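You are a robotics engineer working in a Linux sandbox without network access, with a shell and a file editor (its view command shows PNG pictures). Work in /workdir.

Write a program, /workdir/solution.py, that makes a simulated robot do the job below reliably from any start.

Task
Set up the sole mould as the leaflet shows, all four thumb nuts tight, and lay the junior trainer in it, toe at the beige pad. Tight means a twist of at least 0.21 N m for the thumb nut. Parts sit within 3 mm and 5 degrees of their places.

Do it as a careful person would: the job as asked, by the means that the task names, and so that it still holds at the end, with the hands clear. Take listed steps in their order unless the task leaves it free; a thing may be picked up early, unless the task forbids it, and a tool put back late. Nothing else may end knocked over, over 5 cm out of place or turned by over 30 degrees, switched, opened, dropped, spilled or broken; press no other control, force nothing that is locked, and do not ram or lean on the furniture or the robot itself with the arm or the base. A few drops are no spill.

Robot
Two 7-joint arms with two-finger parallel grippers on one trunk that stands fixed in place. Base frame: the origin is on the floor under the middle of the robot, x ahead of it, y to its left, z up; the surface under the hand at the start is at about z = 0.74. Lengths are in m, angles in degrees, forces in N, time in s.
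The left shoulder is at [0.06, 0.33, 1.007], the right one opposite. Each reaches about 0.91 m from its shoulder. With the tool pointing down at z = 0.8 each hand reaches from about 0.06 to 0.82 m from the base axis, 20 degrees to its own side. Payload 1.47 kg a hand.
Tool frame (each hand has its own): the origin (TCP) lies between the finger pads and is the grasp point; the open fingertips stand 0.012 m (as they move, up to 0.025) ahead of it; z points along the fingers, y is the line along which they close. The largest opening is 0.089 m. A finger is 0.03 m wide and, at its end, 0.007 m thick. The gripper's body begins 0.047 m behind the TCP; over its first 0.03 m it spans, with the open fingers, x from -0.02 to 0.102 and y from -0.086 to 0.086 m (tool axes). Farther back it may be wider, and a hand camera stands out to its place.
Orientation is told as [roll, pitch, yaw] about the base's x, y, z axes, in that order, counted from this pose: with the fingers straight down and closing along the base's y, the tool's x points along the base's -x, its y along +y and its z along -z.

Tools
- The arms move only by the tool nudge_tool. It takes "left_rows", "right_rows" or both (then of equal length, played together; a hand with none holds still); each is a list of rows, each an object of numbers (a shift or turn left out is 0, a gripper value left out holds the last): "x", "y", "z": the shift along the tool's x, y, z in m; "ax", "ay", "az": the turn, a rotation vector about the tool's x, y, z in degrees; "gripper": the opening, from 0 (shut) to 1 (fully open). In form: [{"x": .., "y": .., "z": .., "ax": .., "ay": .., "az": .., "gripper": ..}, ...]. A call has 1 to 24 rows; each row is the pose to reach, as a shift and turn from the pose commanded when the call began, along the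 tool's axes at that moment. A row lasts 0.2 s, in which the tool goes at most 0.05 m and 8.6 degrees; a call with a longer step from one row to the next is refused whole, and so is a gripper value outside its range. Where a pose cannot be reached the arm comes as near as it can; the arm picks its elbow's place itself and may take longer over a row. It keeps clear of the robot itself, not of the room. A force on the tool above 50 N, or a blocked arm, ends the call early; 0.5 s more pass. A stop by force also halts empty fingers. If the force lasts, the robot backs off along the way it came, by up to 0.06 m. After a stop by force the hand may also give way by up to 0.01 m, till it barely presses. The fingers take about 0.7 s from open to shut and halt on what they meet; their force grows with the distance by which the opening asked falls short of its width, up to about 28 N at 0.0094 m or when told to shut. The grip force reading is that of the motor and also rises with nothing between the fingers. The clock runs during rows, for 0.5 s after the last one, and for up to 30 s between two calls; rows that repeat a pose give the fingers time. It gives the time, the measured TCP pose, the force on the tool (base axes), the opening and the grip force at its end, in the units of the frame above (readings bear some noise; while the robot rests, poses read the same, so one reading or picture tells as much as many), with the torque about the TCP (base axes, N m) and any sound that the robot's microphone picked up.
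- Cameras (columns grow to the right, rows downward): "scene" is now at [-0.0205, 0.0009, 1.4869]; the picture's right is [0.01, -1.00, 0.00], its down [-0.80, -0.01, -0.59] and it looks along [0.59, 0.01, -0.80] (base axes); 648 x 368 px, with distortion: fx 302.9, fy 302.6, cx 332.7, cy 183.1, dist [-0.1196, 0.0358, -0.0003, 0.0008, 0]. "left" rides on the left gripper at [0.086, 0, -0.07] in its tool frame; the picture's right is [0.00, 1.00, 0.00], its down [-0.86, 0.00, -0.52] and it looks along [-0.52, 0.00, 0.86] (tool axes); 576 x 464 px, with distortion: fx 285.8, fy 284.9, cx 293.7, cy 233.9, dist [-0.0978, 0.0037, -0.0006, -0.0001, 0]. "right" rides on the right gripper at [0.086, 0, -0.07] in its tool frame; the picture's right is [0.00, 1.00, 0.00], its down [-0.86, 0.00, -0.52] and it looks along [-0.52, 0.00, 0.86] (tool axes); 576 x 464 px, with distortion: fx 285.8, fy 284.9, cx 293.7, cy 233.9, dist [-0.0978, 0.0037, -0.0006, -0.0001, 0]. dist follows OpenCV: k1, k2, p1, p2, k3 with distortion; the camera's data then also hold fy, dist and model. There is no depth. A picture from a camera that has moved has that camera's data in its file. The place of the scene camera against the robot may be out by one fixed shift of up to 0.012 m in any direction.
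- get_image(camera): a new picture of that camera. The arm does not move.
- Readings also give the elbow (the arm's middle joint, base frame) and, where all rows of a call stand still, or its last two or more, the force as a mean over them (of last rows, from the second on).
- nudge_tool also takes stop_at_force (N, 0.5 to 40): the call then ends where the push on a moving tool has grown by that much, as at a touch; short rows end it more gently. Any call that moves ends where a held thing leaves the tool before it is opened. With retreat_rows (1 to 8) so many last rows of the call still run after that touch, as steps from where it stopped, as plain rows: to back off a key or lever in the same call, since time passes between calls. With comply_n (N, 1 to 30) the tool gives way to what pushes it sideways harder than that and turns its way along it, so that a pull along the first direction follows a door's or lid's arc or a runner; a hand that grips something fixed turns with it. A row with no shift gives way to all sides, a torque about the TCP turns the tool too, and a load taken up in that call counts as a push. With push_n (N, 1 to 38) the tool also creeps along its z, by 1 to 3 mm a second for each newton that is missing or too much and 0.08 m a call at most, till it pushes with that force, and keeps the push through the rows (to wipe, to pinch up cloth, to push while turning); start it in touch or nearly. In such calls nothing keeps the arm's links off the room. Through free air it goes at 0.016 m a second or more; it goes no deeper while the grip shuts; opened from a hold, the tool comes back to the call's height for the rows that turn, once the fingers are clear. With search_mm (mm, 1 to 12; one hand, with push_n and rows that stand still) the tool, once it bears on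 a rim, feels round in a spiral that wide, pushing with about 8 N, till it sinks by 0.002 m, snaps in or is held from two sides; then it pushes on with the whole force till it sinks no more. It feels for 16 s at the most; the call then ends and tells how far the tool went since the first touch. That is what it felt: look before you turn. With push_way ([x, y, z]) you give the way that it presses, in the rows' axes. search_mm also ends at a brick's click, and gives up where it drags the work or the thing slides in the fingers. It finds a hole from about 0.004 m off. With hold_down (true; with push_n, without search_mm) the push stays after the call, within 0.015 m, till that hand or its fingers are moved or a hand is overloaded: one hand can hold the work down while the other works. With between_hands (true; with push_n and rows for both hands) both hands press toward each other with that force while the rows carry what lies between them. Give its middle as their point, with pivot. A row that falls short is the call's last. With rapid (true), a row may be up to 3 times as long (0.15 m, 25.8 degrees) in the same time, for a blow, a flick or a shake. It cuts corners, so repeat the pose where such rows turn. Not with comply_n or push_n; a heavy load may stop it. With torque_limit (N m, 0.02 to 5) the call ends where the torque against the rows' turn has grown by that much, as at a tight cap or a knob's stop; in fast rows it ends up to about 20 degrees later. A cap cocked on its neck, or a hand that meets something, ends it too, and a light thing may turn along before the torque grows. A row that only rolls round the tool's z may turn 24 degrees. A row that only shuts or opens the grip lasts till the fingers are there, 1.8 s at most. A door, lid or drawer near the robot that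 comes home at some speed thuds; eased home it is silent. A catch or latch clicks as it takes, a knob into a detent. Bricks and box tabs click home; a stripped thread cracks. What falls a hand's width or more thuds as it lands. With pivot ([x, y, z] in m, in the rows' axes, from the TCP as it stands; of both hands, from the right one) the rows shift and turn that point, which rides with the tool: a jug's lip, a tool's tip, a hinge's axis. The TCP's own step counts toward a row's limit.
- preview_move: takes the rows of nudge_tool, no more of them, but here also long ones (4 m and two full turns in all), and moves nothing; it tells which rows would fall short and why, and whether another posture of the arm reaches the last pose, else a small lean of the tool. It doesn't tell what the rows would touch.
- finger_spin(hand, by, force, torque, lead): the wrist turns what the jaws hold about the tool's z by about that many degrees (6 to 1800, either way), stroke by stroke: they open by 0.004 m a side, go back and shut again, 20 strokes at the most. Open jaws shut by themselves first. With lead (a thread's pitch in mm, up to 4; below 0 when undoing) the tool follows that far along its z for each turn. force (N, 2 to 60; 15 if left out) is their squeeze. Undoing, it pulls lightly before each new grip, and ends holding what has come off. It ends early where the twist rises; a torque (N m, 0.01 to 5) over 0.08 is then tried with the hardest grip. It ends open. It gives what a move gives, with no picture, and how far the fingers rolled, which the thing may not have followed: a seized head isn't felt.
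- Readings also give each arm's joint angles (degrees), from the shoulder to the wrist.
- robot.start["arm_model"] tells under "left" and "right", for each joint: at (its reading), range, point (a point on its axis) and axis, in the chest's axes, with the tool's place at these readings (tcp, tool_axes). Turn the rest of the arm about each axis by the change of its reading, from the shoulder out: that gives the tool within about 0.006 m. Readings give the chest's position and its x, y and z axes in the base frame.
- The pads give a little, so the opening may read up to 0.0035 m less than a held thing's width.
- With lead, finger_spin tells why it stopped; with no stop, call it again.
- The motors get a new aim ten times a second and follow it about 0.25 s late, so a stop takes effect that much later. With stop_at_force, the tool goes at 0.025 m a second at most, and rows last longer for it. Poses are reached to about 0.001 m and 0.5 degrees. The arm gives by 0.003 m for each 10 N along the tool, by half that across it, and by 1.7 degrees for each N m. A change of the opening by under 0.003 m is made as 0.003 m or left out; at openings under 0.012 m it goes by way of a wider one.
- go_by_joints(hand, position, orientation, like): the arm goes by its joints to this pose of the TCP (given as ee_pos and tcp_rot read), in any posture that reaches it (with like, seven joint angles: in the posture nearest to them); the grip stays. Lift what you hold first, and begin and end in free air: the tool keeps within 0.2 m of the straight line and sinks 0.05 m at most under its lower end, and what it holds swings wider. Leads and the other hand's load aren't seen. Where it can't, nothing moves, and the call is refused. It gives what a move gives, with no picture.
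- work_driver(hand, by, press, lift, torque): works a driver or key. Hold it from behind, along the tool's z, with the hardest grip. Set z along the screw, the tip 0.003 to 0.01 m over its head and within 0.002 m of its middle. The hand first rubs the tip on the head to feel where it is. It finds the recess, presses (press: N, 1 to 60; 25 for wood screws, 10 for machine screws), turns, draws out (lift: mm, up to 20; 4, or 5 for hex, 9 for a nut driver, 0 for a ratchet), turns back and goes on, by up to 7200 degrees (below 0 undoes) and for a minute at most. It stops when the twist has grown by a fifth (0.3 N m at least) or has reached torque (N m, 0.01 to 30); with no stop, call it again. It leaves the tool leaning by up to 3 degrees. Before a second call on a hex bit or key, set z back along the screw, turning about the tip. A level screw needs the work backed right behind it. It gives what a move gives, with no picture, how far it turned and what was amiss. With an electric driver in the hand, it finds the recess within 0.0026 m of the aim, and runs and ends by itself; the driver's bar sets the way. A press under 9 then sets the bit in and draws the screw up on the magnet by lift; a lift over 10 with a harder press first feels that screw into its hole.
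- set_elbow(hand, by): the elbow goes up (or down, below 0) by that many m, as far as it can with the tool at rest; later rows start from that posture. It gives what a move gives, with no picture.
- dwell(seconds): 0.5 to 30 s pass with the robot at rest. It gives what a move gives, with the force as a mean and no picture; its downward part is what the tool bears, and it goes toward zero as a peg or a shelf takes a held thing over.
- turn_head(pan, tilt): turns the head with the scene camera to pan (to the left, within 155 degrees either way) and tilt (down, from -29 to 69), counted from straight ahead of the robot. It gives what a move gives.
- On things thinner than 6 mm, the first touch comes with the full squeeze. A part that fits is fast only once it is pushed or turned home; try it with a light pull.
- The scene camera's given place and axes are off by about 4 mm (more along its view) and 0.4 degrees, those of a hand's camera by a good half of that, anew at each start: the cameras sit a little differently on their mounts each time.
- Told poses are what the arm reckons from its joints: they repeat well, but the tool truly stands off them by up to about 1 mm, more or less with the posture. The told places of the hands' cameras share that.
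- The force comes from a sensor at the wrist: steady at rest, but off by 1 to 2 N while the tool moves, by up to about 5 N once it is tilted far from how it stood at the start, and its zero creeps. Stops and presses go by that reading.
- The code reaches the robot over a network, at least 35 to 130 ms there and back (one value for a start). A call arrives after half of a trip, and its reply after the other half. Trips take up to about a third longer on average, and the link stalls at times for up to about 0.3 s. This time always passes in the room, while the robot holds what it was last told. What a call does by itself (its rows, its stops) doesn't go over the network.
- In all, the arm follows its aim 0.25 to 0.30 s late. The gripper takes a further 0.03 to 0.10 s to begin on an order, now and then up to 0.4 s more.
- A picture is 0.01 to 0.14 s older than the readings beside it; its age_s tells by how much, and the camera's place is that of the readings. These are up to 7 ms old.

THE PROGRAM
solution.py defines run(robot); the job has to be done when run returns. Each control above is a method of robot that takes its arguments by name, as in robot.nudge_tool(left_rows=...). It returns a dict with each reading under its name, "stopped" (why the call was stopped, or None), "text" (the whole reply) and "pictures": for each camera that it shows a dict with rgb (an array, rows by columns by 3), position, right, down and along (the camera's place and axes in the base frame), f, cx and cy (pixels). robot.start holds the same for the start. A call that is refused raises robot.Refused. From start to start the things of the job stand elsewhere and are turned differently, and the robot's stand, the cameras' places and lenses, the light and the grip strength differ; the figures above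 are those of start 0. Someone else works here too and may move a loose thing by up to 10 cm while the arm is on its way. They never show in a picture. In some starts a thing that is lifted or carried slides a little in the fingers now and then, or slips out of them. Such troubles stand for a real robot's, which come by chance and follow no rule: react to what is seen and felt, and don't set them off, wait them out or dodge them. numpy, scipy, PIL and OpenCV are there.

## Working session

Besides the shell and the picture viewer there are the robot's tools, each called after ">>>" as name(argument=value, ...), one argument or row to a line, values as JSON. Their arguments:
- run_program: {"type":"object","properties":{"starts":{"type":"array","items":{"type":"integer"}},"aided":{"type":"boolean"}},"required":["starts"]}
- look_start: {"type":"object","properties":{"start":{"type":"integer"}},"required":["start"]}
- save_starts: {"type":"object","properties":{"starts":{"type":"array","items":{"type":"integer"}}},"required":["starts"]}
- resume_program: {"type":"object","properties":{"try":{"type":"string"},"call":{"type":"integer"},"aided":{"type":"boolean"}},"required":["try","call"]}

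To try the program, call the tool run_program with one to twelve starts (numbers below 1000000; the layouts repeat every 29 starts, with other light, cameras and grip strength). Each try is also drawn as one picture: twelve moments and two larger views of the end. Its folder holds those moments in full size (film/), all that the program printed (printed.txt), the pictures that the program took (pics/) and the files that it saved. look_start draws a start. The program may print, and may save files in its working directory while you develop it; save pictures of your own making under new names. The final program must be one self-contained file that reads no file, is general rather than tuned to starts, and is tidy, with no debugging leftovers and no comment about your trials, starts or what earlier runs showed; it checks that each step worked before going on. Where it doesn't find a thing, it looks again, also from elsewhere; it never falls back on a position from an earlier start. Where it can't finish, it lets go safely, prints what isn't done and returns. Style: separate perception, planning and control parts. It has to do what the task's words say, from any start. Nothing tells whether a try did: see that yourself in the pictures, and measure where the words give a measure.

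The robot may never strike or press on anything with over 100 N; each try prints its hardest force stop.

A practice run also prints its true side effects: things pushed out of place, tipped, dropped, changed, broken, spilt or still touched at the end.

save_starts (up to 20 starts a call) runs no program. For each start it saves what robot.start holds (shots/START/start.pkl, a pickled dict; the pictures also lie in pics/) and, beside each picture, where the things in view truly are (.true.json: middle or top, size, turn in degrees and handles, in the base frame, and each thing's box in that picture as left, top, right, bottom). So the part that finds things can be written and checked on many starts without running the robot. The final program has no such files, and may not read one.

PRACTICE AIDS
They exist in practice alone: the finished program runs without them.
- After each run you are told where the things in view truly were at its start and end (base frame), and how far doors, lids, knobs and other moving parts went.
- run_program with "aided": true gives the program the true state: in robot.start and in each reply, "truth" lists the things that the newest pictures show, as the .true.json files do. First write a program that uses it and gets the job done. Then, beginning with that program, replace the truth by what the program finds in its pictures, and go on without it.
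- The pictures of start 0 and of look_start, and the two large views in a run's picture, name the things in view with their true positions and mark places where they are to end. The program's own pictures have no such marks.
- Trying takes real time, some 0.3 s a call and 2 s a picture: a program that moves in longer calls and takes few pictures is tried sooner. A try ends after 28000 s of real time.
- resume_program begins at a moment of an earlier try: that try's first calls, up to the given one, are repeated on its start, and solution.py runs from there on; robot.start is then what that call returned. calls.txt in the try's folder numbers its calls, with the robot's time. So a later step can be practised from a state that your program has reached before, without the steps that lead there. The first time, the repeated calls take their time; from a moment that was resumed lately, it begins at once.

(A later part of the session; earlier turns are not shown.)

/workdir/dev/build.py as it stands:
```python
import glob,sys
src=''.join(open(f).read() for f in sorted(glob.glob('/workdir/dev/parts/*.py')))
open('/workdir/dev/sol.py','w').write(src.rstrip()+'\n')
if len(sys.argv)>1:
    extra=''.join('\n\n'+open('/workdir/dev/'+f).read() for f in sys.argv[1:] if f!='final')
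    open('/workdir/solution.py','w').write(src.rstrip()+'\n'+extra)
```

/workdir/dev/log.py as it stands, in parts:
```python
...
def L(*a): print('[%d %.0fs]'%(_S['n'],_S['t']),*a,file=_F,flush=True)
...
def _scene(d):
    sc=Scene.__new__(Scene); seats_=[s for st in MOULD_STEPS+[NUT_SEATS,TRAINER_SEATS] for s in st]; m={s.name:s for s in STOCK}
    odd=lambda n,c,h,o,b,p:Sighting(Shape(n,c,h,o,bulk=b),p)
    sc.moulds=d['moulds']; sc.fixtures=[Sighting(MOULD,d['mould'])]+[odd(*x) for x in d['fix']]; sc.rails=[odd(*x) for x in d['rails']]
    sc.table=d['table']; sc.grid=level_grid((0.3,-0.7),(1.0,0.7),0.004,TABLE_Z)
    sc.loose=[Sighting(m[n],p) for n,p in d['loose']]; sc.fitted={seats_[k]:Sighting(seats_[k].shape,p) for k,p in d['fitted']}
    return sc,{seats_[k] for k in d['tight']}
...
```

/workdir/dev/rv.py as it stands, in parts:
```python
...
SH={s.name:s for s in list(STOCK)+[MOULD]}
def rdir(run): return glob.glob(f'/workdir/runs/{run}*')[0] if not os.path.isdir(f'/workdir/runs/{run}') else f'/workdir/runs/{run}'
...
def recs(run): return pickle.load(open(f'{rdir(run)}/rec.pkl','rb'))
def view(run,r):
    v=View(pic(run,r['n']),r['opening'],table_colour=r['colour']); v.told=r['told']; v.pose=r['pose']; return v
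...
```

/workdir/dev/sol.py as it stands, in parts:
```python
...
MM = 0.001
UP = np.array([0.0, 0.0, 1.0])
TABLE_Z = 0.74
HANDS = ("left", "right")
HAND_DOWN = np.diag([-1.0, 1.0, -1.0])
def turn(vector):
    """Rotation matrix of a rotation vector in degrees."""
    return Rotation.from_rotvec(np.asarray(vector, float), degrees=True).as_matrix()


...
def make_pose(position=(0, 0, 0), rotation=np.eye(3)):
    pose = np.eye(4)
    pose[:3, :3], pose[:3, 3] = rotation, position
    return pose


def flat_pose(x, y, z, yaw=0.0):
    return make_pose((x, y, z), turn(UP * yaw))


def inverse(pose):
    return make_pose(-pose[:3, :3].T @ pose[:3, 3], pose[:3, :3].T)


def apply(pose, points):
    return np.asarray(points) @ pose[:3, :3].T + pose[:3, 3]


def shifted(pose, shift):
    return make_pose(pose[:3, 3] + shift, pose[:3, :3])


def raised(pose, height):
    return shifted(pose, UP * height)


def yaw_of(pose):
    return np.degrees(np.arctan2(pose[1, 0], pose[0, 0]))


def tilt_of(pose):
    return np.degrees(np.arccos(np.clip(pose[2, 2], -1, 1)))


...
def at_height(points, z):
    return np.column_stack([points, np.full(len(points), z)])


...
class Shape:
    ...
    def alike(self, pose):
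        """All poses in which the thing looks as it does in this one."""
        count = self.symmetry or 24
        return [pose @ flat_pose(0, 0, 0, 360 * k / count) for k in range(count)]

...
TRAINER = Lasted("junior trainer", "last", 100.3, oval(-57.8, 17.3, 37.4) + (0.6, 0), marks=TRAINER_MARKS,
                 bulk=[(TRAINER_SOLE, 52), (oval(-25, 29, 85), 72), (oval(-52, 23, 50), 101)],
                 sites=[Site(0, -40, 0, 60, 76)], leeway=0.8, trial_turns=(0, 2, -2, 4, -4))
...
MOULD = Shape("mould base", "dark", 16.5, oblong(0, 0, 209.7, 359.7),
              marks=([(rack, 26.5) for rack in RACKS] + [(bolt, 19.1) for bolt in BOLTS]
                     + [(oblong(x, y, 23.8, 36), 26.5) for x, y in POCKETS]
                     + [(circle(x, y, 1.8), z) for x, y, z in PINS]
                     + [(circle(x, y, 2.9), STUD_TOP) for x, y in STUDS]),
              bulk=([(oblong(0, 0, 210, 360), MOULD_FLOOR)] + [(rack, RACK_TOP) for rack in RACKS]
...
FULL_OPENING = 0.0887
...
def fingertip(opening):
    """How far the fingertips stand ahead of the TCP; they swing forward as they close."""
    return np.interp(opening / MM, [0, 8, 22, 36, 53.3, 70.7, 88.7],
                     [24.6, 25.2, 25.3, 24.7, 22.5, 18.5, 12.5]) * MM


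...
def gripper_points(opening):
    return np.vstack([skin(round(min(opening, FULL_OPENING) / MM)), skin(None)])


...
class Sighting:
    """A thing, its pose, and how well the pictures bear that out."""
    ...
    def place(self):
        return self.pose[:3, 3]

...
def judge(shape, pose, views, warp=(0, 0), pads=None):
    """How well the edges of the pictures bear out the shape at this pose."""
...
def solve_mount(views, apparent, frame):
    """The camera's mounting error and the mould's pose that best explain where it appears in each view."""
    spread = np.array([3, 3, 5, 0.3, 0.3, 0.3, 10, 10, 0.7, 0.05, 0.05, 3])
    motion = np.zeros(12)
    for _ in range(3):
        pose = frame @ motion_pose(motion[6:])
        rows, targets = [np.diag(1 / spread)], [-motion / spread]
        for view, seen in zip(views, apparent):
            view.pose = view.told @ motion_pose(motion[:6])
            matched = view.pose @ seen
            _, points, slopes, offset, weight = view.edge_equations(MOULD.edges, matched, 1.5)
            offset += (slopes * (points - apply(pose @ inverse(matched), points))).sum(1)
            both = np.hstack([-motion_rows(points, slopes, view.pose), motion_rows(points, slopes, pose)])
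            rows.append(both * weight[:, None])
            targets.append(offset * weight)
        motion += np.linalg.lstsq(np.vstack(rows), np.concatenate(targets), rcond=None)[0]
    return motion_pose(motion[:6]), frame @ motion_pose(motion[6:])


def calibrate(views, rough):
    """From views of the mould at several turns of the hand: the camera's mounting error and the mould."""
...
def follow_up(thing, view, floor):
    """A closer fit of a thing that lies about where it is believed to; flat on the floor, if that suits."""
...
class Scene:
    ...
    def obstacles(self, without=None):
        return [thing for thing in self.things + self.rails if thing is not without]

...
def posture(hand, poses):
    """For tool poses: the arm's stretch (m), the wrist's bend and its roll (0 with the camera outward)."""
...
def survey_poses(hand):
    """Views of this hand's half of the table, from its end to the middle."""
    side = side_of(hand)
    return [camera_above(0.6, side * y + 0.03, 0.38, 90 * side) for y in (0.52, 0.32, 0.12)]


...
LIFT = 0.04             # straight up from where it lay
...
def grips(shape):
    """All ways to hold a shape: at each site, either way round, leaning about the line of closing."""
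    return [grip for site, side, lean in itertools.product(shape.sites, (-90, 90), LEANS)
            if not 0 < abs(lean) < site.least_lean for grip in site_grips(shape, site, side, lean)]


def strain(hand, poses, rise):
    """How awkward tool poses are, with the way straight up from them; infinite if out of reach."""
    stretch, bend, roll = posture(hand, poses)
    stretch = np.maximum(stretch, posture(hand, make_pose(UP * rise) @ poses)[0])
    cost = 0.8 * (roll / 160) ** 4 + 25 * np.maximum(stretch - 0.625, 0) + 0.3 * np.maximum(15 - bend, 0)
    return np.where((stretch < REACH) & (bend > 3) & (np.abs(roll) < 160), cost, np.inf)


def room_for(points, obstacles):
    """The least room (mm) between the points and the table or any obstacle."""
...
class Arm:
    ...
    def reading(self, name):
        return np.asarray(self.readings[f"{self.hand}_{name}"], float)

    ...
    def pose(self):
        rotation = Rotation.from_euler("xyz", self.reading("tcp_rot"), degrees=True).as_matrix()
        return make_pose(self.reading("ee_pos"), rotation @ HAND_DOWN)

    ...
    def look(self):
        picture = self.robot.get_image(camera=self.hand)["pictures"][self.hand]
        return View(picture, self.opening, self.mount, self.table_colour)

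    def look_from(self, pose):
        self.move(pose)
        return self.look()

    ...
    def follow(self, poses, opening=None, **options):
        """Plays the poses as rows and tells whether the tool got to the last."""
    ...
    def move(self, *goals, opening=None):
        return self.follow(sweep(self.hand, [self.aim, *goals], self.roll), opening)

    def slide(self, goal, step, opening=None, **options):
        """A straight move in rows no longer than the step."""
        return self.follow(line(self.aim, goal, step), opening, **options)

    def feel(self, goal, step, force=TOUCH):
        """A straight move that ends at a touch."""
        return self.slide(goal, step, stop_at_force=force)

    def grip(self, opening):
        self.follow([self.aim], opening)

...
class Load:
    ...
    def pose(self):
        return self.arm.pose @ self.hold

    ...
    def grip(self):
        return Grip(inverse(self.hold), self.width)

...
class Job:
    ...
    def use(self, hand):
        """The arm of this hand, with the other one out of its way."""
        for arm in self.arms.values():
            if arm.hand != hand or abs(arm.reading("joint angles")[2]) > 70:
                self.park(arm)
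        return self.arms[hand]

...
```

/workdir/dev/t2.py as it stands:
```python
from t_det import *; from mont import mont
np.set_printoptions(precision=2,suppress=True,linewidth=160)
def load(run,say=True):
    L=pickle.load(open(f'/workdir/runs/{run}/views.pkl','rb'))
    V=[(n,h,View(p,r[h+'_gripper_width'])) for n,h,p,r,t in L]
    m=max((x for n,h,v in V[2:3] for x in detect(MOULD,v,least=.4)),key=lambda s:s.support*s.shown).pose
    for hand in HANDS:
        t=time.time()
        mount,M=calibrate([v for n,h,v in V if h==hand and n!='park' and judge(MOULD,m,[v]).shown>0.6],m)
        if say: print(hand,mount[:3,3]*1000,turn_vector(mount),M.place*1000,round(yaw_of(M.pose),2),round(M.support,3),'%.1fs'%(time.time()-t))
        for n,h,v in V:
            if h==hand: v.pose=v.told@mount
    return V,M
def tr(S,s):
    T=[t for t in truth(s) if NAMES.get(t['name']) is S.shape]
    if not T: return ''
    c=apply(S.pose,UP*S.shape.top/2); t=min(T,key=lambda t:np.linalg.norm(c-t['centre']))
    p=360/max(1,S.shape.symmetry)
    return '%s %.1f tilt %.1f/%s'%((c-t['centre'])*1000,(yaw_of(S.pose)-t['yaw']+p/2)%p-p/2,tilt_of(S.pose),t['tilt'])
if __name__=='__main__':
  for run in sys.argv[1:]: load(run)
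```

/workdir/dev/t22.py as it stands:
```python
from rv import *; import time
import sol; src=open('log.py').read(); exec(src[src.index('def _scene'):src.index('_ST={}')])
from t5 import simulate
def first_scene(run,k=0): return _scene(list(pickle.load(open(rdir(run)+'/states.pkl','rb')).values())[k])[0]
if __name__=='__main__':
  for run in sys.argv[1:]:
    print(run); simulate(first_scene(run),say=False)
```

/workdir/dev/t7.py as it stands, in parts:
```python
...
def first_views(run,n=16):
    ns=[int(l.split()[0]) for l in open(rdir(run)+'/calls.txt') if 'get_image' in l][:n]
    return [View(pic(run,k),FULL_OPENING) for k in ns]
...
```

>>> run_program(
  starts=[0,10],
  aided=true,
)

```text
start 0: the program ran to its end; ended at 271 s after 165 calls; force stops 0; side effects: none; picture: runs/014_start0/film.png
truly, at the start (base frame, m): brown sole pad middle [0.495, -0.24, 0.745], turned -90.0 degrees; wall block middle [0.766, 0.233, 0.752], turned 3.0 degrees; wall block middle [0.767, 0.29, 0.752], turned -146.0 degrees; wall block middle [0.889, 0.321, 0.752], turned -23.0 degrees; wall block middle [0.502, 0.534, 0.752], turned -100.0 degrees; wall block middle [0.351, 0.391, 0.752], turned -170.0 degrees; wall block middle [0.833, 0.401, 0.752], turned -77.0 degrees; slotted cover middle [0.759, -0.054, 0.744], turned 175.0 degrees; slotted cover middle [0.623, -0.115, 0.744], turned -102.0 degrees; yellow side pad middle [0.419, -0.109, 0.765], turned -99.0 degrees; yellow side pad middle [0.433, -0.17, 0.765], turned -87.0 degrees; grey heel pad middle [0.397, 0.288, 0.761], turned 179.0 degrees; beige toe pad middle [0.599, 0.27, 0.761], turned -138.0 degrees; heel clamp plate middle [0.441, 0.424, 0.755], turned -92.0 degrees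; toe clamp plate middle [0.637, 0.567, 0.743], turned -27.0 degrees; junior trainer middle [0.575, -0.391, 0.791], turned -59.0 degrees
truly, at the end (base frame, m): brown sole pad middle [0.495, -0.24, 0.745], turned -90.0 degrees; wall block middle [0.766, 0.233, 0.752], turned 3.0 degrees; wall block middle [0.767, 0.29, 0.752], turned -146.0 degrees; wall block middle [0.889, 0.321, 0.752], turned -23.0 degrees; wall block middle [0.502, 0.534, 0.752], turned -100.0 degrees; wall block middle [0.351, 0.391, 0.752], turned -170.0 degrees; wall block middle [0.833, 0.401, 0.752], turned -77.0 degrees; slotted cover middle [0.759, -0.054, 0.744], turned 175.0 degrees; slotted cover middle [0.623, -0.115, 0.744], turned -102.0 degrees; yellow side pad middle [0.419, -0.109, 0.765], turned -99.0 degrees; yellow side pad middle [0.433, -0.17, 0.765], turned -87.0 degrees; grey heel pad middle [0.397, 0.288, 0.761], turned 179.0 degrees; beige toe pad middle [0.599, 0.27, 0.761], turned -138.0 degrees; heel clamp plate middle [0.441, 0.424, 0.755], turned -92.0 degrees; toe clamp plate middle [0.637, 0.567, 0.743], turned -27.0 degrees; junior trainer middle [0.55, -0.377, 0.791], turned -47.0 degrees
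The mould is set up and the trainer lies in it.
t=271 calls 165 cpu 2 []

start 10: the program ran to its end; ended at 253 s after 166 calls; force stops 0; side effects: none; picture: runs/014_start10/film.png
truly, at the start (base frame, m): brown sole pad middle [0.507, -0.199, 0.745], turned -85.0 degrees; wall block middle [0.715, 0.284, 0.752], turned 61.0 degrees; wall block middle [0.743, 0.346, 0.752], turned -145.0 degrees; wall block middle [0.754, -0.039, 0.752], turned 112.0 degrees; wall block middle [0.753, 0.488, 0.752], turned 135.0 degrees; wall block middle [0.68, 0.449, 0.752], turned -65.0 degrees; wall block middle [0.855, 0.547, 0.752], turned -27.0 degrees; slotted cover middle [0.613, -0.049, 0.744], turned -91.0 degrees; slotted cover middle [0.632, -0.112, 0.744], turned -97.0 degrees; yellow side pad middle [0.402, -0.021, 0.765], turned -119.0 degrees; yellow side pad middle [0.439, -0.104, 0.765], turned -84.0 degrees; grey heel pad middle [0.411, 0.298, 0.761], turned -48.0 degrees; beige toe pad middle [0.563, 0.295, 0.761], turned -87.0 degrees; heel clamp plate middle [0.686, 0.589, 0.743], turned 88.0 degrees; toe clamp plate middle [0.556, 0.474, 0.752], turned 176.0 degrees; junior trainer middle [0.581, -0.329, 0.791], turned 98.0 degrees
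truly, at the end (base frame, m): brown sole pad middle [0.507, -0.199, 0.745], turned -85.0 degrees; wall block middle [0.715, 0.284, 0.752], turned 61.0 degrees; wall block middle [0.743, 0.346, 0.752], turned -145.0 degrees; wall block middle [0.754, -0.039, 0.752], turned 112.0 degrees; wall block middle [0.753, 0.488, 0.752], turned 135.0 degrees; wall block middle [0.68, 0.449, 0.752], turned -65.0 degrees; wall block middle [0.855, 0.547, 0.752], turned -27.0 degrees; slotted cover middle [0.613, -0.049, 0.744], turned -91.0 degrees; slotted cover middle [0.632, -0.112, 0.744], turned -97.0 degrees; yellow side pad middle [0.402, -0.021, 0.765], turned -119.0 degrees; yellow side pad middle [0.439, -0.104, 0.765], turned -84.0 degrees; grey heel pad middle [0.411, 0.298, 0.761], turned -48.0 degrees; beige toe pad middle [0.563, 0.295, 0.761], turned -87.0 degrees; heel clamp plate middle [0.686, 0.589, 0.743], turned 88.0 degrees; toe clamp plate middle [0.556, 0.474, 0.752], turned 176.0 degrees; junior trainer middle [0.661, -0.318, 0.791], turned 138.0 degrees
The mould is set up and the trainer lies in it.
t=253 calls 166 cpu 2 []
```

```bash
cd /workdir/dev; for s in 0 10; do grep -E "PROBE|LIFTED|SEE (lifted)" ../runs/014_start$s/log.txt | sed -E 's/ +/ /g; s/\[ /[/g; s/ \]/]/g; s/^\[[0-9]+ [0-9]+s\]//; s/ok True//; s/(PROBE.*\]) F.*/\1/; s/SEE lifted \[\(\[[^]]*\],//' | paste - - - | cut -c1-190; echo; done
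```

```text
 PROBE -22 56  w 35.7 tip z 58.9 [0.52 -22.24]	 LIFTED w 35.7 F [0.1 0.17 -5.4] T [-0.09 -0. 0.]	  -59.0, 1)]
 PROBE -19 56  w 36.0 tip z 57.8 [0.33 -18.87]	 LIFTED w 35.7 F [0.19 0.12 -5.8] T [-0.08 0.02 0.]	  -59.0, 4)]
 PROBE -25 56  w 34.7 tip z 58.7 [0.57 -25.07]	 LIFTED w 35.3 F [-0.03 0.14 -5.6] T [-0.1 -0.02 0.]	  -58.0, 0)]
 PROBE -16 56  w 36.3 tip z 58.2 [0.6 -15.47]	 LIFTED w 35.3 F [0.18 0.48 -5.4] T [-0.14 0.02 0.]	  -58.0, 15)]
 PROBE -28 56  w 35.3 tip z 58.7 [1.03 -27.22]	 LIFTED w 34.7 F [-0.07 -0.89 -4.3] T [0.02 0.01 0.01]	  -57.0, 20)]
 PROBE -31 56  w 34.7 tip z 58.9 [0.75 -30.42]	 LIFTED w 34.4 F [-0.08 -0.67 -3.5] T [0.04 -0.04 -0.01]	  -54.0, 20)]
 PROBE -22 40  w 40.9 tip z 42.9 [1.23 -21.78]	 LIFTED w 40.3 F [0.02 -0.14 -5.8] T [-0.03 0.01 -0.01]	  -53.0, 0)]
 PROBE -19 40  w 40.9 tip z 42.9 [0.74 -18.96]	 LIFTED w 40.9 F [-0.04 0.28 -5.6] T [-0.1 0. 0.]	  -53.0, 4)]
 PROBE -25 40  w 40.3 tip z 42.7 [0.68 -25.18]	 LIFTED w 40.0 F [0.42 -0.44 -4.4] T [0.04 -0.01 -0.02]	  -51.0, 20)]
 PROBE -16 40  w 41.2 tip z 42.5 [0.75 -15.92]	 LIFTED w 41.2 F [-0.08 0.06 -5.6] T [-0.04 -0.02 -0.01]	  -51.0, 18)]
 PROBE -28 40  w 40.0 tip z 42.5 [1.07 -28.4]	 LIFTED w 40.0 F [-0.29 -0.67 -4.1] T [0.04 -0.09 -0.02]	  -49.0, 20)]
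 PROBE -31 40  w 40.9 tip z 42.6 [1.2 -30.33]	 LIFTED w 40.3 F [-0.04 -0.5 -3.7] T [0.05 -0.05 -0.02]	  -48.0, 19)]

 PROBE -22 48  w 38.8 tip z 51.1 [0.09 -23.04]	 LIFTED w 38.8 F [-0.37 0.25 -5.6] T [-0.11 -0.05 -0.01]	  99.0, 0)]
 PROBE -19 48  w 38.8 tip z 50.8 [0.93 -19.69]	 LIFTED w 38.4 F [-0.02 0.51 -5.5] T [-0.12 -0. -0.01]	  99.0, 12)]
 PROBE -25 48  w 38.8 tip z 50.6 [0.93 -25.46]	 LIFTED w 38.1 F [0.51 0.02 -4.7] T [0.04 0.04 -0.01]	  101.0, 20)]
 PROBE -16 48  w 39.1 tip z 50.1 [0.18 -16.28]	 LIFTED w 38.8 F [0.17 0.38 -5.9] T [-0.13 0.03 0.01]	  100.0, 22)]
 PROBE -28 48  w 38.4 tip z 50.5 [-1.04 -28.35]	 LIFTED w 38.1 F [0.39 -0.07 -4.7] T [0.06 0.06 -0.01]	  102.0, 19)]
 PROBE -31 48  w 39.1 tip z 50.6 [0.27 -31.26]	 LIFTED w 38.4 F [0.02 0.51 -4.6] T [0.04 -0.07 -0.03]	  104.0, 19)]
 PROBE -22 63  w 32.3 tip z 66.9 [0.28 -22.54]	 LIFTED w 26.9 F [-0.28 0.49 -5.] T [-0.03 -0.06 -0.01]	  106.0, 17)]
 PROBE -19 63  w 32.0 tip z 68.2 [0.12 -20.24]	 LIFTED w 22.4 F [0.48 0.15 -5.6] T [0.03 0.01 -0.03]	  112.0, 14)]
 PROBE -25 63  w 32.6 tip z 66.8 [-0.09 -25.06]	 LIFTED w 26.9 F [0.18 0.48 -4.6] T [0.06 -0.05 -0.02]	  123.0, 17)]
 PROBE -16 63  w 32.0 tip z 67.5 [0.2 -17.18]	 LIFTED w 20.4 F [-0.04 -0.22 -5.3] T [0.13 -0.01 0.02]	  130.0, 11)]
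 PROBE -28 63  w 34.0 tip z 67.2 [0.02 -28.58]	 LIFTED w 26.9 F [-0.14 -0.01 -4.6] T [0.06 -0.06 -0.01]	  131.0, 16)]
 PROBE -31 63  w 32.3 tip z 67.2 [0.36 -31.14]	 LIFTED w 26.9 F [-0.31 0.55 -5.1] T [0.03 -0.1 0.]	  134.0, 16)]
```

```bash
cd /workdir/dev; cat > x_tr.py <<'E'
def _do(self):
    arm=self.use('right')
    wide=[arm.look_from(p) for p in survey_poses('right')[:2]]
    th=Sighting(TRAINER,np.eye(4))
    def mk(x,y,low,lean):
        R=turn((0,lean,0))@HAND_DOWN
        g=[flat_pose(x*MM,y*MM,low*MM,s)@make_pose(UP*(0.015*abs(np.sin(np.radians(lean))))-R[:,2]*0.020,R) for s in (0,180)]
        return min([th.pose@x for x in g],key=lambda p:abs(posture('right',p)[2]))
    def see(tag):
        v=arm.look(); T=[t for t in _S.get('last') or [] if t['name']=='junior trainer']
        L('SEE',tag,[(t['centre'],t['yaw'],t['tilt']) for t in T])
        if tag=='before' and T: th.pose=flat_pose(*T[0]['centre'][:2],TABLE_Z,T[0]['yaw'])
    see('before')
    for x,y,low,lean in ((0.6,-58,90,0),(0.6,-58,86,0),(0.6,-58,82,0),(0.6,-58,78,0),(3,-58,86,0),(-2,-58,86,0),(0.6,-56,86,0),(0.6,-60,86,0),(0.6,-58,84,20)):
        p=mk(x,y,low,lean); up=raised(p,(125-low)*MM)
        arm.move(up,opening=FULL_OPENING)
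        see('before')
        p=mk(x,y,low,lean); up=raised(p,(125-low)*MM); arm.move(up)
        ok=arm.feel(p,0.004); z0=arm.pose[2,3]; f0=arm.reading('force'); t0=arm.reading('ft_torque')
        arm.grip(0)
        rel=inverse(th.pose)@arm.pose
        L('PROBE',x,y,low,lean,'ok',ok,'w %.1f'%(arm.opening*1000),'tip z %.1f'%((rel[2,3]-fingertip(arm.opening))*1000),rel[:2,3]*1000,'F',(arm.reading('force')-f0)@th.pose[:3,:3])
        a=arm.aim; arm.slide(raised(a,0.04),0.012); b=arm.aim; arm.follow([shifted(b,th.pose[:3,:3]@(d*.7,d*.7,0)) for d in (0.04,0.08,0.08,0.04,0,0)]); arm.follow([arm.aim]*3)
        L('LIFTED w %.1f'%(arm.opening*1000),'F',(arm.reading('force')-f0)@th.pose[:3,:3],'T',(arm.reading('ft_torque')-t0)@th.pose[:3,:3])
        see('lifted'); L('was %.1f'%yaw_of(th.pose),th.pose[:2,3]*1000)
        if arm.gripping: arm.feel(a,0.004,8)
        arm.grip(FULL_OPENING); arm.slide(up,0.01)
Job.do=_do
Job.left_to_do=lambda s:[]
E
python3 build.py log.py x_tr.py
```

```text
(no output)
```

>>> run_program(
  starts=[0],
  aided=true,
)

```text
start 0: the program ran to its end; ended at 157 s after 113 calls; force stops 2, the hardest at 50 N; side effects: none; picture: runs/015_start0/film.png
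truly, at the start (base frame, m): brown sole pad middle [0.495, -0.24, 0.745], turned -90.0 degrees; wall block middle [0.766, 0.233, 0.752], turned 3.0 degrees; wall block middle [0.767, 0.29, 0.752], turned -146.0 degrees; wall block middle [0.889, 0.321, 0.752], turned -23.0 degrees; wall block middle [0.502, 0.534, 0.752], turned -100.0 degrees; wall block middle [0.351, 0.391, 0.752], turned -170.0 degrees; wall block middle [0.833, 0.401, 0.752], turned -77.0 degrees; slotted cover middle [0.759, -0.054, 0.744], turned 175.0 degrees; slotted cover middle [0.623, -0.115, 0.744], turned -102.0 degrees; yellow side pad middle [0.419, -0.109, 0.765], turned -99.0 degrees; yellow side pad middle [0.433, -0.17, 0.765], turned -87.0 degrees; grey heel pad middle [0.397, 0.288, 0.761], turned 179.0 degrees; beige toe pad middle [0.599, 0.27, 0.761], turned -138.0 degrees; heel clamp plate middle [0.441, 0.424, 0.755], turned -92.0 degrees; toe clamp plate middle [0.637, 0.567, 0.743], turned -27.0 degrees; junior trainer middle [0.575, -0.391, 0.791], turned -59.0 degrees
truly, at the end (base frame, m): brown sole pad middle [0.495, -0.24, 0.745], turned -90.0 degrees; wall block middle [0.766, 0.233, 0.752], turned 3.0 degrees; wall block middle [0.767, 0.29, 0.752], turned -146.0 degrees; wall block middle [0.889, 0.321, 0.752], turned -23.0 degrees; wall block middle [0.502, 0.534, 0.752], turned -100.0 degrees; wall block middle [0.351, 0.391, 0.752], turned -170.0 degrees; wall block middle [0.833, 0.401, 0.752], turned -77.0 degrees; slotted cover middle [0.759, -0.054, 0.744], turned 175.0 degrees; slotted cover middle [0.623, -0.115, 0.744], turned -102.0 degrees; yellow side pad middle [0.419, -0.109, 0.765], turned -99.0 degrees; yellow side pad middle [0.433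, -0.17, 0.765], turned -87.0 degrees; grey heel pad middle [0.397, 0.288, 0.761], turned 179.0 degrees; beige toe pad middle [0.599, 0.27, 0.761], turned -138.0 degrees; heel clamp plate middle [0.441, 0.424, 0.755], turned -92.0 degrees; toe clamp plate middle [0.637, 0.567, 0.743], turned -27.0 degrees; junior trainer middle [0.464, -0.447, 0.791], turned -57.0 degrees
The mould is set up and the trainer lies in it.
t=157 calls 113 cpu 1 []
```

```bash
cd /workdir/dev; for s in 0; do grep -E "PROBE|LIFTED|SEE (lifted)|\] was" ../runs/015_start$s/log.txt | sed -E 's/ +/ /g; s/\[ /[/g; s/ \]/]/g; s/^\[[0-9]+ [0-9]+s\]//; s/ok True//; s/SEE lifted//' | paste - - - - | cut -c1-230; echo; done; grep "SEE lifted" ../runs/015_start0/log.txt | cut -c1-12 | tr '\n' ' '
```

```text
 PROBE 0.6 -58 90 0  w 56.7 tip z 94.7 [1.03 -57.9] F [-1.92 -3.98 11.]	 LIFTED w 49.6 F [0.05 0.09 -5.8] T [-0.24 -0.01 0.]	  [([0.57, -0.393, 0.814], -59.0, 6)]	 was -59.0 [575. -391.]
 PROBE 0.6 -58 86 0  w 63.2 tip z 94.0 [1.24 -52.89] F [-2.6 3.43 12.6]	 LIFTED w 0.0 F [-0.07 -0.31 0.2] T [0.04 -0.03 0.]	  [([0.551, -0.404, 0.791], -60.0, 0)]	 was -59.0 [565. -396.]
 PROBE 0.6 -58 82 0 ok False w 66.7 tip z 93.6 [1.58 -54.26] F [-3.21 -2.76 14.3]	 LIFTED w 0.0 F [-0.17 0.1 -0.3] T [-0.02 0. 0.]	  [([0.537, -0.412, 0.791], -60.0, 0)]	 was -60.0 [551. -404.]
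 PROBE 0.6 -58 78 0 ok False w 63.5 tip z 93.4 [2.18 -51.83] F [-0.27 5.12 11.6]	 LIFTED w 49.9 F [0.3 -0.29 -6.1] T [-0.15 -0. 0.]	  [([0.523, -0.417, 0.811], -60.0, 2)]	 was -60.0 [537. -412.]
 PROBE 3 -58 86 0  w 58.9 tip z 94.2 [4.37 -54.83] F [-1.5 1.21 -1.]	 LIFTED w 50.5 F [0.09 -0.05 -5.7] T [-0.19 -0.02 0.]	  [([0.515, -0.42, 0.822], -59.0, 4)]	 was -60.0 [520. -418.]
 PROBE -2 -58 86 0  w 60.8 tip z 94.6 [-0.81 -54.35] F [-2.98 0.28 4.7]	 LIFTED w 49.9 F [0.15 -0.33 -5.5] T [-0.15 0.03 -0.01]	  [([0.505, -0.425, 0.821], -58.0, 3)]	 was -59.0 [512. -422.]
 PROBE 0.6 -56 86 0  w 63.9 tip z 93.9 [2.24 -54.35] F [0.01 -1.3 12.]	 LIFTED w 0.0 F [0.26 0.42 0.] T [-0.05 0.05 -0.01]	  [([0.493, -0.432, 0.791], -59.0, 0)]	 was -58.0 [504. -427.]
 PROBE 0.6 -60 86 0  w 63.9 tip z 93.0 [1.94 -57.16] F [-0.26 3.07 6.3]	 LIFTED w 0.0 F [-0. -0.58 -0.5] T [0.02 0.01 -0.01]	  [([0.474, -0.443, 0.791], -58.0, 0)]	 was -59.0 [493. -432.]
 PROBE 0.6 -58 84 20  w 60.5 tip z 91.9 [-7.16 -58.26] F [-2.31 -0.68 4.9]	 LIFTED w 50.8 F [0.31 -0.07 -5.6] T [-0.23 0.06 0.]	  [([0.47, -0.446, 0.814], -59.0, 6)]	 was -58.0 [474. -443.]

[17 31s] SEE [29 47s] SEE [40 60s] SEE [51 74s] SEE [63 90s] SEE [75 106s] SE [87 122s] SE [98 136s] SE [109 150s] S 
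```

```bash
cd /workdir/dev
cat t7.py; cat t5.py; grep -h calib ../runs/011_*/log.txt | sed -E 's/ +/ /g' | cut -c1-150
```

```text
from rv import *
def first_views(run,n=16):
    ns=[int(l.split()[0]) for l in open(rdir(run)+'/calls.txt') if 'get_image' in l][:n]
    return [View(pic(run,k),FULL_OPENING) for k in ns]
if __name__=='__main__':
    V=first_views('008_start13')[:8]
    m=[x for v in V[2::-1] for x in detect(MOULD,v,least=.4)][0]; print(m.place,yaw_of(m.pose),m.support)
    U=[v for v in V if judge(MOULD,m.pose,[v]).shown>.55]
    mount,M=calibrate(U,m.pose); print(mount[:3,3]*1000,turn_vector(mount),M.place,M.support,[round(judge(MOULD,M.pose,[v]).support,2) for v in U])
    cv2.imwrite('/workdir/tmp/a.png',mont([overlay(v,[M],1) for v in U[1:]],3))
from t2 import *
def rescene(sc):
    m={s.name:s for s in list(STOCK)+[MOULD]}
    for t in sc.things:
        t.shape=m.get(t.shape.name,t.shape)
    return sc
def simulate(sc,say=True):
    out=[]
    for seats_ in MOULD_STEPS+[NUT_SEATS,TRAINER_SEATS]:
        open_=list(seats_)
        n=0
        while open_:
            t=time.time()
            p=plan_transfer(sc,open_,{'left':0,'right':0},set())
            if p is None or n>8:
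                print('   NO PLAN',seats_[0].shape.name,[ (x.place*1000,round(yaw_of(x.pose)),round(tilt_of(x.pose))) for x in sc.loose if x.shape is seats_[0].shape]); 
                for x in [x for x in sc.loose if x.shape is seats_[0].shape]:
                    sc.loose.remove(x); s=open_.pop(); x.pose=sc.moulds['left']@s.pose; sc.fitted[s]=x
                break
            n+=1
            relay=p.seat not in open_
            site=p.grip.skew
            if say or relay or p.cost>4: print('  %-16s %-5s site %d lean %3d cost %.1f open +%.0f pick %s roll %.0f->%.0f %s %.1fs'%(p.thing.shape.name,p.hand,site,p.grip.lean,p.cost,(p.opening-p.grip.width)*1000,(p.thing.place[:2]*1000).round(),posture(p.hand,p.pick)[2],posture(p.hand,p.goal@p.grip.pose)[2],'RELAY %s'%(p.goal[:2,3]*1000).round() if relay else '',time.time()-t))
            p.thing.pose=p.goal
            if not relay:
                sc.loose.remove(p.thing); sc.fitted[p.seat]=p.thing; open_.remove(p.seat)
        if seats_ is NUT_SEATS:
            for s in NUT_SEATS:
                t=time.time(); st=plan_strokes(sc,s)
                print('  strokes',st and (st.hand,st.grip.lean,st.heading,st.length),'%.1fs'%(time.time()-t))
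if __name__=='__main__':
  for s in sys.argv[1:]:
    sc=rescene(pickle.load(open(f'/workdir/tmp/scene{s}.pkl','rb'))); print('start',s)
    simulate(sc)
[20 44s] calib 7 [-0.73 -1.7 0.88] [ 0. 0.1 -0.05] [554.01 60.68 740.35] yaw -89.9 tilt 0.1 0.88 4.1s
[38 78s] calib 7 [-1.88 -0.63 -2.97] [-0.26 -0.09 0.07] [554.56 60.87 739.8 ] yaw -90.0 tilt 0.1 0.89 3.2s
[20 43s] calib 7 [-0.08 1.25 -1.05] [0.17 0.18 0.06] [554.5 108.88 740.64] yaw -90.2 tilt 0.0 0.77 5.7s
[38 79s] calib 6 [ 0.41 -0.36 0.43] [-0.13 0.12 0.11] [554.92 108.59 737.08] yaw -90.0 tilt 0.1 0.79 3.3s
[21 46s] calib 7 [ 2.9 -0.11 -2.51] [-0.3 0.09 -0.16] [554.67 9.22 739.67] yaw -89.9 tilt 0.0 0.85 4.5s
[39 82s] calib 7 [1.46 3.03 3.08] [-0.09 0.2 0.15] [554.2 9.34 739.65] yaw -90.1 tilt 0.1 0.89 3.5s
[21 46s] calib 7 [-0.88 -1.08 -6.8 ] [ 0.1 -0.05 0.1 ] [605.15 59.48 739.64] yaw -90.0 tilt 0.1 0.89 3.6s
[39 83s] calib 7 [-1.9 -0.12 0.2 ] [-0.27 0.34 -0.04] [605.76 59.61 739.82] yaw -90.0 tilt 0.0 0.86 3.7s
[21 46s] calib 7 [-0.29 -0.27 -2.3 ] [0.03 0.11 0.11] [604.51 9.42 739.75] yaw -89.9 tilt 0.1 0.83 5.2s
[39 82s] calib 7 [0.96 0.96 2.35] [-0.24 0.05 0.07] [604.84 9.86 738.91] yaw -89.9 tilt 0.1 0.87 4.1s
[20 44s] calib 7 [-0.92 -0.73 1.96] [ 0.07 -0.08 0.06] [554.49 10.19 740.01] yaw -89.9 tilt 0.1 0.87 4.2s
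[38 80s] calib 7 [-1.09 -0.72 1.64] [-0.24 0.22 0.03] [555.28 9.42 738.8 ] yaw -90.1 tilt 0.1 0.89 3.6s
[21 44s] calib 7 [ 0.61 -0.05 0.81] [-0.07 0.12 -0.24] [554.78 10.4 740.35] yaw -89.8 tilt 0.1 0.85 3.7s
[39 79s] calib 7 [ 0.19 0.45 -0.34] [-0.11 0.22 -0.01] [555.31 10.51 738.29] yaw -90.0 tilt 0.1 0.80 3.3s
[21 47s] calib 7 [-0.68 -0.16 -2.72] [-0.15 -0.16 -0.04] [554.39 8.95 741.19] yaw -90.0 tilt 0.1 0.88 4.1s
[39 82s] calib 7 [-0.7 1.34 4.03] [-0.13 0.27 -0.06] [555.27 8.62 738.94] yaw -90.0 tilt 0.1 0.88 3.5s
[21 44s] calib 6 [-0.84 0.48 -0.89] [-0.01 0.19 -0.15] [553.46 -91.51 740.63] yaw -90.0 tilt 0.1 0.84 3.7s
[39 78s] calib 7 [ 0.37 -1.5 -2.88] [-0.14 0.05 0.05] [553.89 -90.54 738.99] yaw -90.1 tilt 0.1 0.89 3.2s
[20 43s] calib 7 [-0.89 -0.56 0.53] [-0.52 0.11 -0.11] [555.41 109.99 739.44] yaw -89.8 tilt 0.1 0.89 4.2s
[38 77s] calib 6 [0.92 1.51 3.04] [-0.05 -0.27 0.04] [554.93 110.35 739.98] yaw -90.1 tilt 0.0 0.89 3.2s
```

```bash
cd /workdir/dev; cat > t32.py <<'E'
from t7 import *
import sol, inspect
src=inspect.getsource(sol.solve_mount)
def setz(z): exec(src.replace('10, 10, 0.7','10, 10, %g'%z),sol.__dict__)
out={}
for s in sys.argv[1:]:
    run='011_start'+s; V=first_views(run); R=[r for r in recs(run) if r['kind']=='check' and r['shape'] in('wall block','slotted cover','yellow side pad','beige toe pad','grey heel pad')]
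    st=list(pickle.load(open(rdir(run)+'/states.pkl','rb')).values())[0]
    for z in (0.7,0.05):
        setz(z)
        for hand,W in (('left',V[:8]),('right',V[8:])):
            rough=flat_pose(*st['moulds'][hand][:2,3],TABLE_Z,yaw_of(st['moulds'][hand]))
            for v in W: v.pose=v.told
            mount,M=calibrate([v for v in W if judge(MOULD,rough,[v]).shown>.55],rough)
            E=[]
            for r in R:
                if np.allclose(inverse(r['told'])@r['pose'],st['arms'][hand][0],atol=1e-7):
                    v=view(run,r); v.pose=v.told@mount; sh=SH[r['shape']]
                    f=follow_up(Sighting(sh,flat_pose(*r['got'][:2,3],M.place[2],yaw_of(r['got']))),v,M.place[2]); c=apply(f.pose,UP*sh.top/2)
                    T=[t for t in r['truth'] or [] if t['name']==r['shape'] and 'centre' in t]
                    if T and f.support>.7: E.append((c-min(T,key=lambda t:np.linalg.norm(c-t['centre']))['centre'])*1000)
            E=np.array([e for e in E if np.abs(e).max()<5]); out.setdefault((z,hand),[]).append(E)
            print(s,z,hand[0],M.place*1000,'%.2f'%M.support,len(E),E.mean(0) if len(E) else '',np.sqrt((E[:,:2]**2).sum(1).mean()).round(2) if len(E) else '')
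for k,E in out.items():
    E=np.vstack([e for e in E if len(e)]); print(k,np.sqrt((E**2).mean(0)))
E
python3 t32.py 10 4 6 3 > /tmp/o1 & python3 t32.py 0 8 11 13 > /tmp/o2; wait; cat /tmp/o1; tail -4 /tmp/o2
```

```text
10 0.7 l [554.5  108.88 740.64] 0.78 26 [-0.3  -0.48  0.51] 0.83
10 0.7 r [554.92 108.59 737.08] 0.79 0  
10 0.05 l [554.52 108.87 740.14] 0.77 26 [-0.29 -0.48  0.01] 0.85
10 0.05 r [554.85 108.48 739.38] 0.74 0  
4 0.7 l [554.78  10.4  740.35] 0.85 16 [0.01 0.5  0.35] 0.67
4 0.7 r [555.31  10.52 738.29] 0.80 7 [ 0.08  0.29 -1.9 ] 0.59
4 0.05 l [554.79  10.39 740.08] 0.85 16 [0.02 0.48 0.08] 0.67
4 0.05 r [555.27  10.46 739.62] 0.78 7 [ 0.23  0.21 -0.6 ] 0.62
6 0.7 l [554.39   8.95 741.19] 0.88 14 [-0.19 -0.87  1.12] 1.01
6 0.7 r [555.27   8.62 738.94] 0.88 10 [ 0.08 -1.06 -0.71] 1.19
6 0.05 l [554.42   8.92 740.26] 0.88 14 [-0.19 -0.97  0.2 ] 1.1
6 0.05 r [555.24   8.59 739.76] 0.86 10 [ 0.17 -1.07  0.08] 1.21
3 0.7 l [554.49  10.19 740.01] 0.87 10 [-0.31  0.15 -0.01] 0.52
3 0.7 r [555.28   9.42 738.8 ] 0.89 10 [ 0.45 -0.11 -1.03] 0.99
3 0.05 l [554.5   10.19 740.  ] 0.87 10 [-0.31  0.15 -0.02] 0.52
3 0.05 r [555.25   9.39 739.73] 0.87 10 [ 0.49 -0.14 -0.14] 0.96
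(0.7, 'left') [0.43 0.67 0.65]
(0.7, 'right') [0.63 0.77 1.26]
(0.05, 'left') [0.43 0.71 0.19]
(0.05, 'right') [0.63 0.77 0.42]
(0.7, 'left') [0.55 0.69 0.45]
(0.7, 'right') [0.78 0.57 0.33]
(0.05, 'left') [0.54 0.67 0.17]
(0.05, 'right') [0.76 0.57 0.3 ]
```

```bash
cd /workdir/dev; grep -h -B3 "PLAN none" ../runs/011_start3/log.txt ../runs/011_start8/log.txt | grep -v '    \. ' | sed -E 's/ +/ /g' | cut -c1-200; cat > t33.py <<'E'
from t22 import *
run=sys.argv[1]; n=int(sys.argv[2]); name=sys.argv[3]
ST=pickle.load(open(rdir(run)+'/states.pkl','rb')); k=max(x for x in ST if x<=n); sc=_scene(ST[k])[0]
T=[t for t in sc.loose if t.shape.name==name]
for t in T:
    print(k,t.place*1000,yaw_of(t.pose),tilt_of(t.pose))
    for hand in HANDS:
        rows=[]
        for g in grips(t.shape):
            for P in t.shape.alike(t.pose):
                tool=P@g.approach; s=strain(hand,tool[None],LIFT)[0]
                if np.isfinite(s):
                    pts=apply(raised(tool,t.shape.give*MM),gripper_points(g.width+.007))
                    rm=[(round(room_for(pts,[o]),1),o.shape.name) for o in sc.obstacles()]
                    rows.append((min(rm),round(g.cost,1),g.lean,g.skew,(g.pose[:2,3]*1000).round().tolist()))
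        print(hand,len(rows)); [print('  ',r) for r in sorted(rows,reverse=True)[:5]]
im=np.full((700,1400,3),255,np.uint8); im[sc.table.T[::-1,::-1].repeat(4,0).repeat(4,1)[:700,:1400]]=(250,230,210)
for o in sc.obstacles():
    for ol,top in o.shape.bulk:
        P=apply(o.pose,at_height(ol*MM,0)); cv2.polylines(im,[np.column_stack([700-P[:,1]*1000,1000-P[:,0]*1000]).astype(np.int32)],True,(0,0,255) if o in T else (0,0,0))
cv2.imwrite('/workdir/tmp/a.png',cv2.resize(im,None,fx=.7,fy=.7,interpolation=cv2.INTER_AREA))
E
python3 t33.py 011_start3 $(grep -m1 "PLAN none wall" ../runs/011_start3/log.txt | sed -E 's/^\[([0-9]+).*/\1/') "wall block"; cp ../tmp/a.png ../tmp/b.png;  python3 t33.py 011_start8 $(grep -m1 "PLAN none heel" ../runs/011_start8/log.txt | sed -E 's/^\[([0-9]+).*/\1/') "heel clamp plate"; python3 -c "
import cv2,numpy as np
cv2.imwrite('/workdir/tmp/a.png',np.vstack([cv2.imread('/workdir/tmp/b.png'),cv2.imread('/workdir/tmp/a.png')]))"
```

```text
[136 233s] rest wall block sup 1.00 shown 1.00 d [ 0.03 0.2 -0.06] [ 0. -0.05 -0.4 ] goal vs truth [-0.63 0.13 0.01] 0.1 tilt 0
[136 233s] PLAN none wall block
--
[141 269s] check slotted cover d [-0.32 0.21 -0.08] [ 0.01 0.01 -0.1 ] sup 0.99 vs truth [-0.28 -0.65 -0.61] 0.3 tilt 0 0.0s
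[141 269s] MISHAP there is no room for that grip
[141 269s] PLAN none slotted cover
--
[310 490s] rest toe clamp plate sup 0.93 shown 0.88 d [ 0.36 0.1 -0.37] [ 0.05 0.03 -0.15] goal vs truth [-0.7 0.45 -0.35] 0.2 tilt 0
[310 490s] PLAN none heel clamp plateTraceback (most recent call last):
  File "/workdir/dev/t33.py", line 3, in <module>
    ST=pickle.load(open(rdir(run)+'/states.pkl','rb')); k=max(x for x in ST if x<=n); sc=_scene(ST[k])[0]
                                                                                         ^^^^^^
NameError: name '_scene' is not defined. Did you mean: 'Scene'?
Traceback (most recent call last):
  File "/workdir/dev/t33.py", line 3, in <module>
    ST=pickle.load(open(rdir(run)+'/states.pkl','rb')); k=max(x for x in ST if x<=n); sc=_scene(ST[k])[0]
                                                                                         ^^^^^^
NameError: name '_scene' is not defined. Did you mean: 'Scene'?
```

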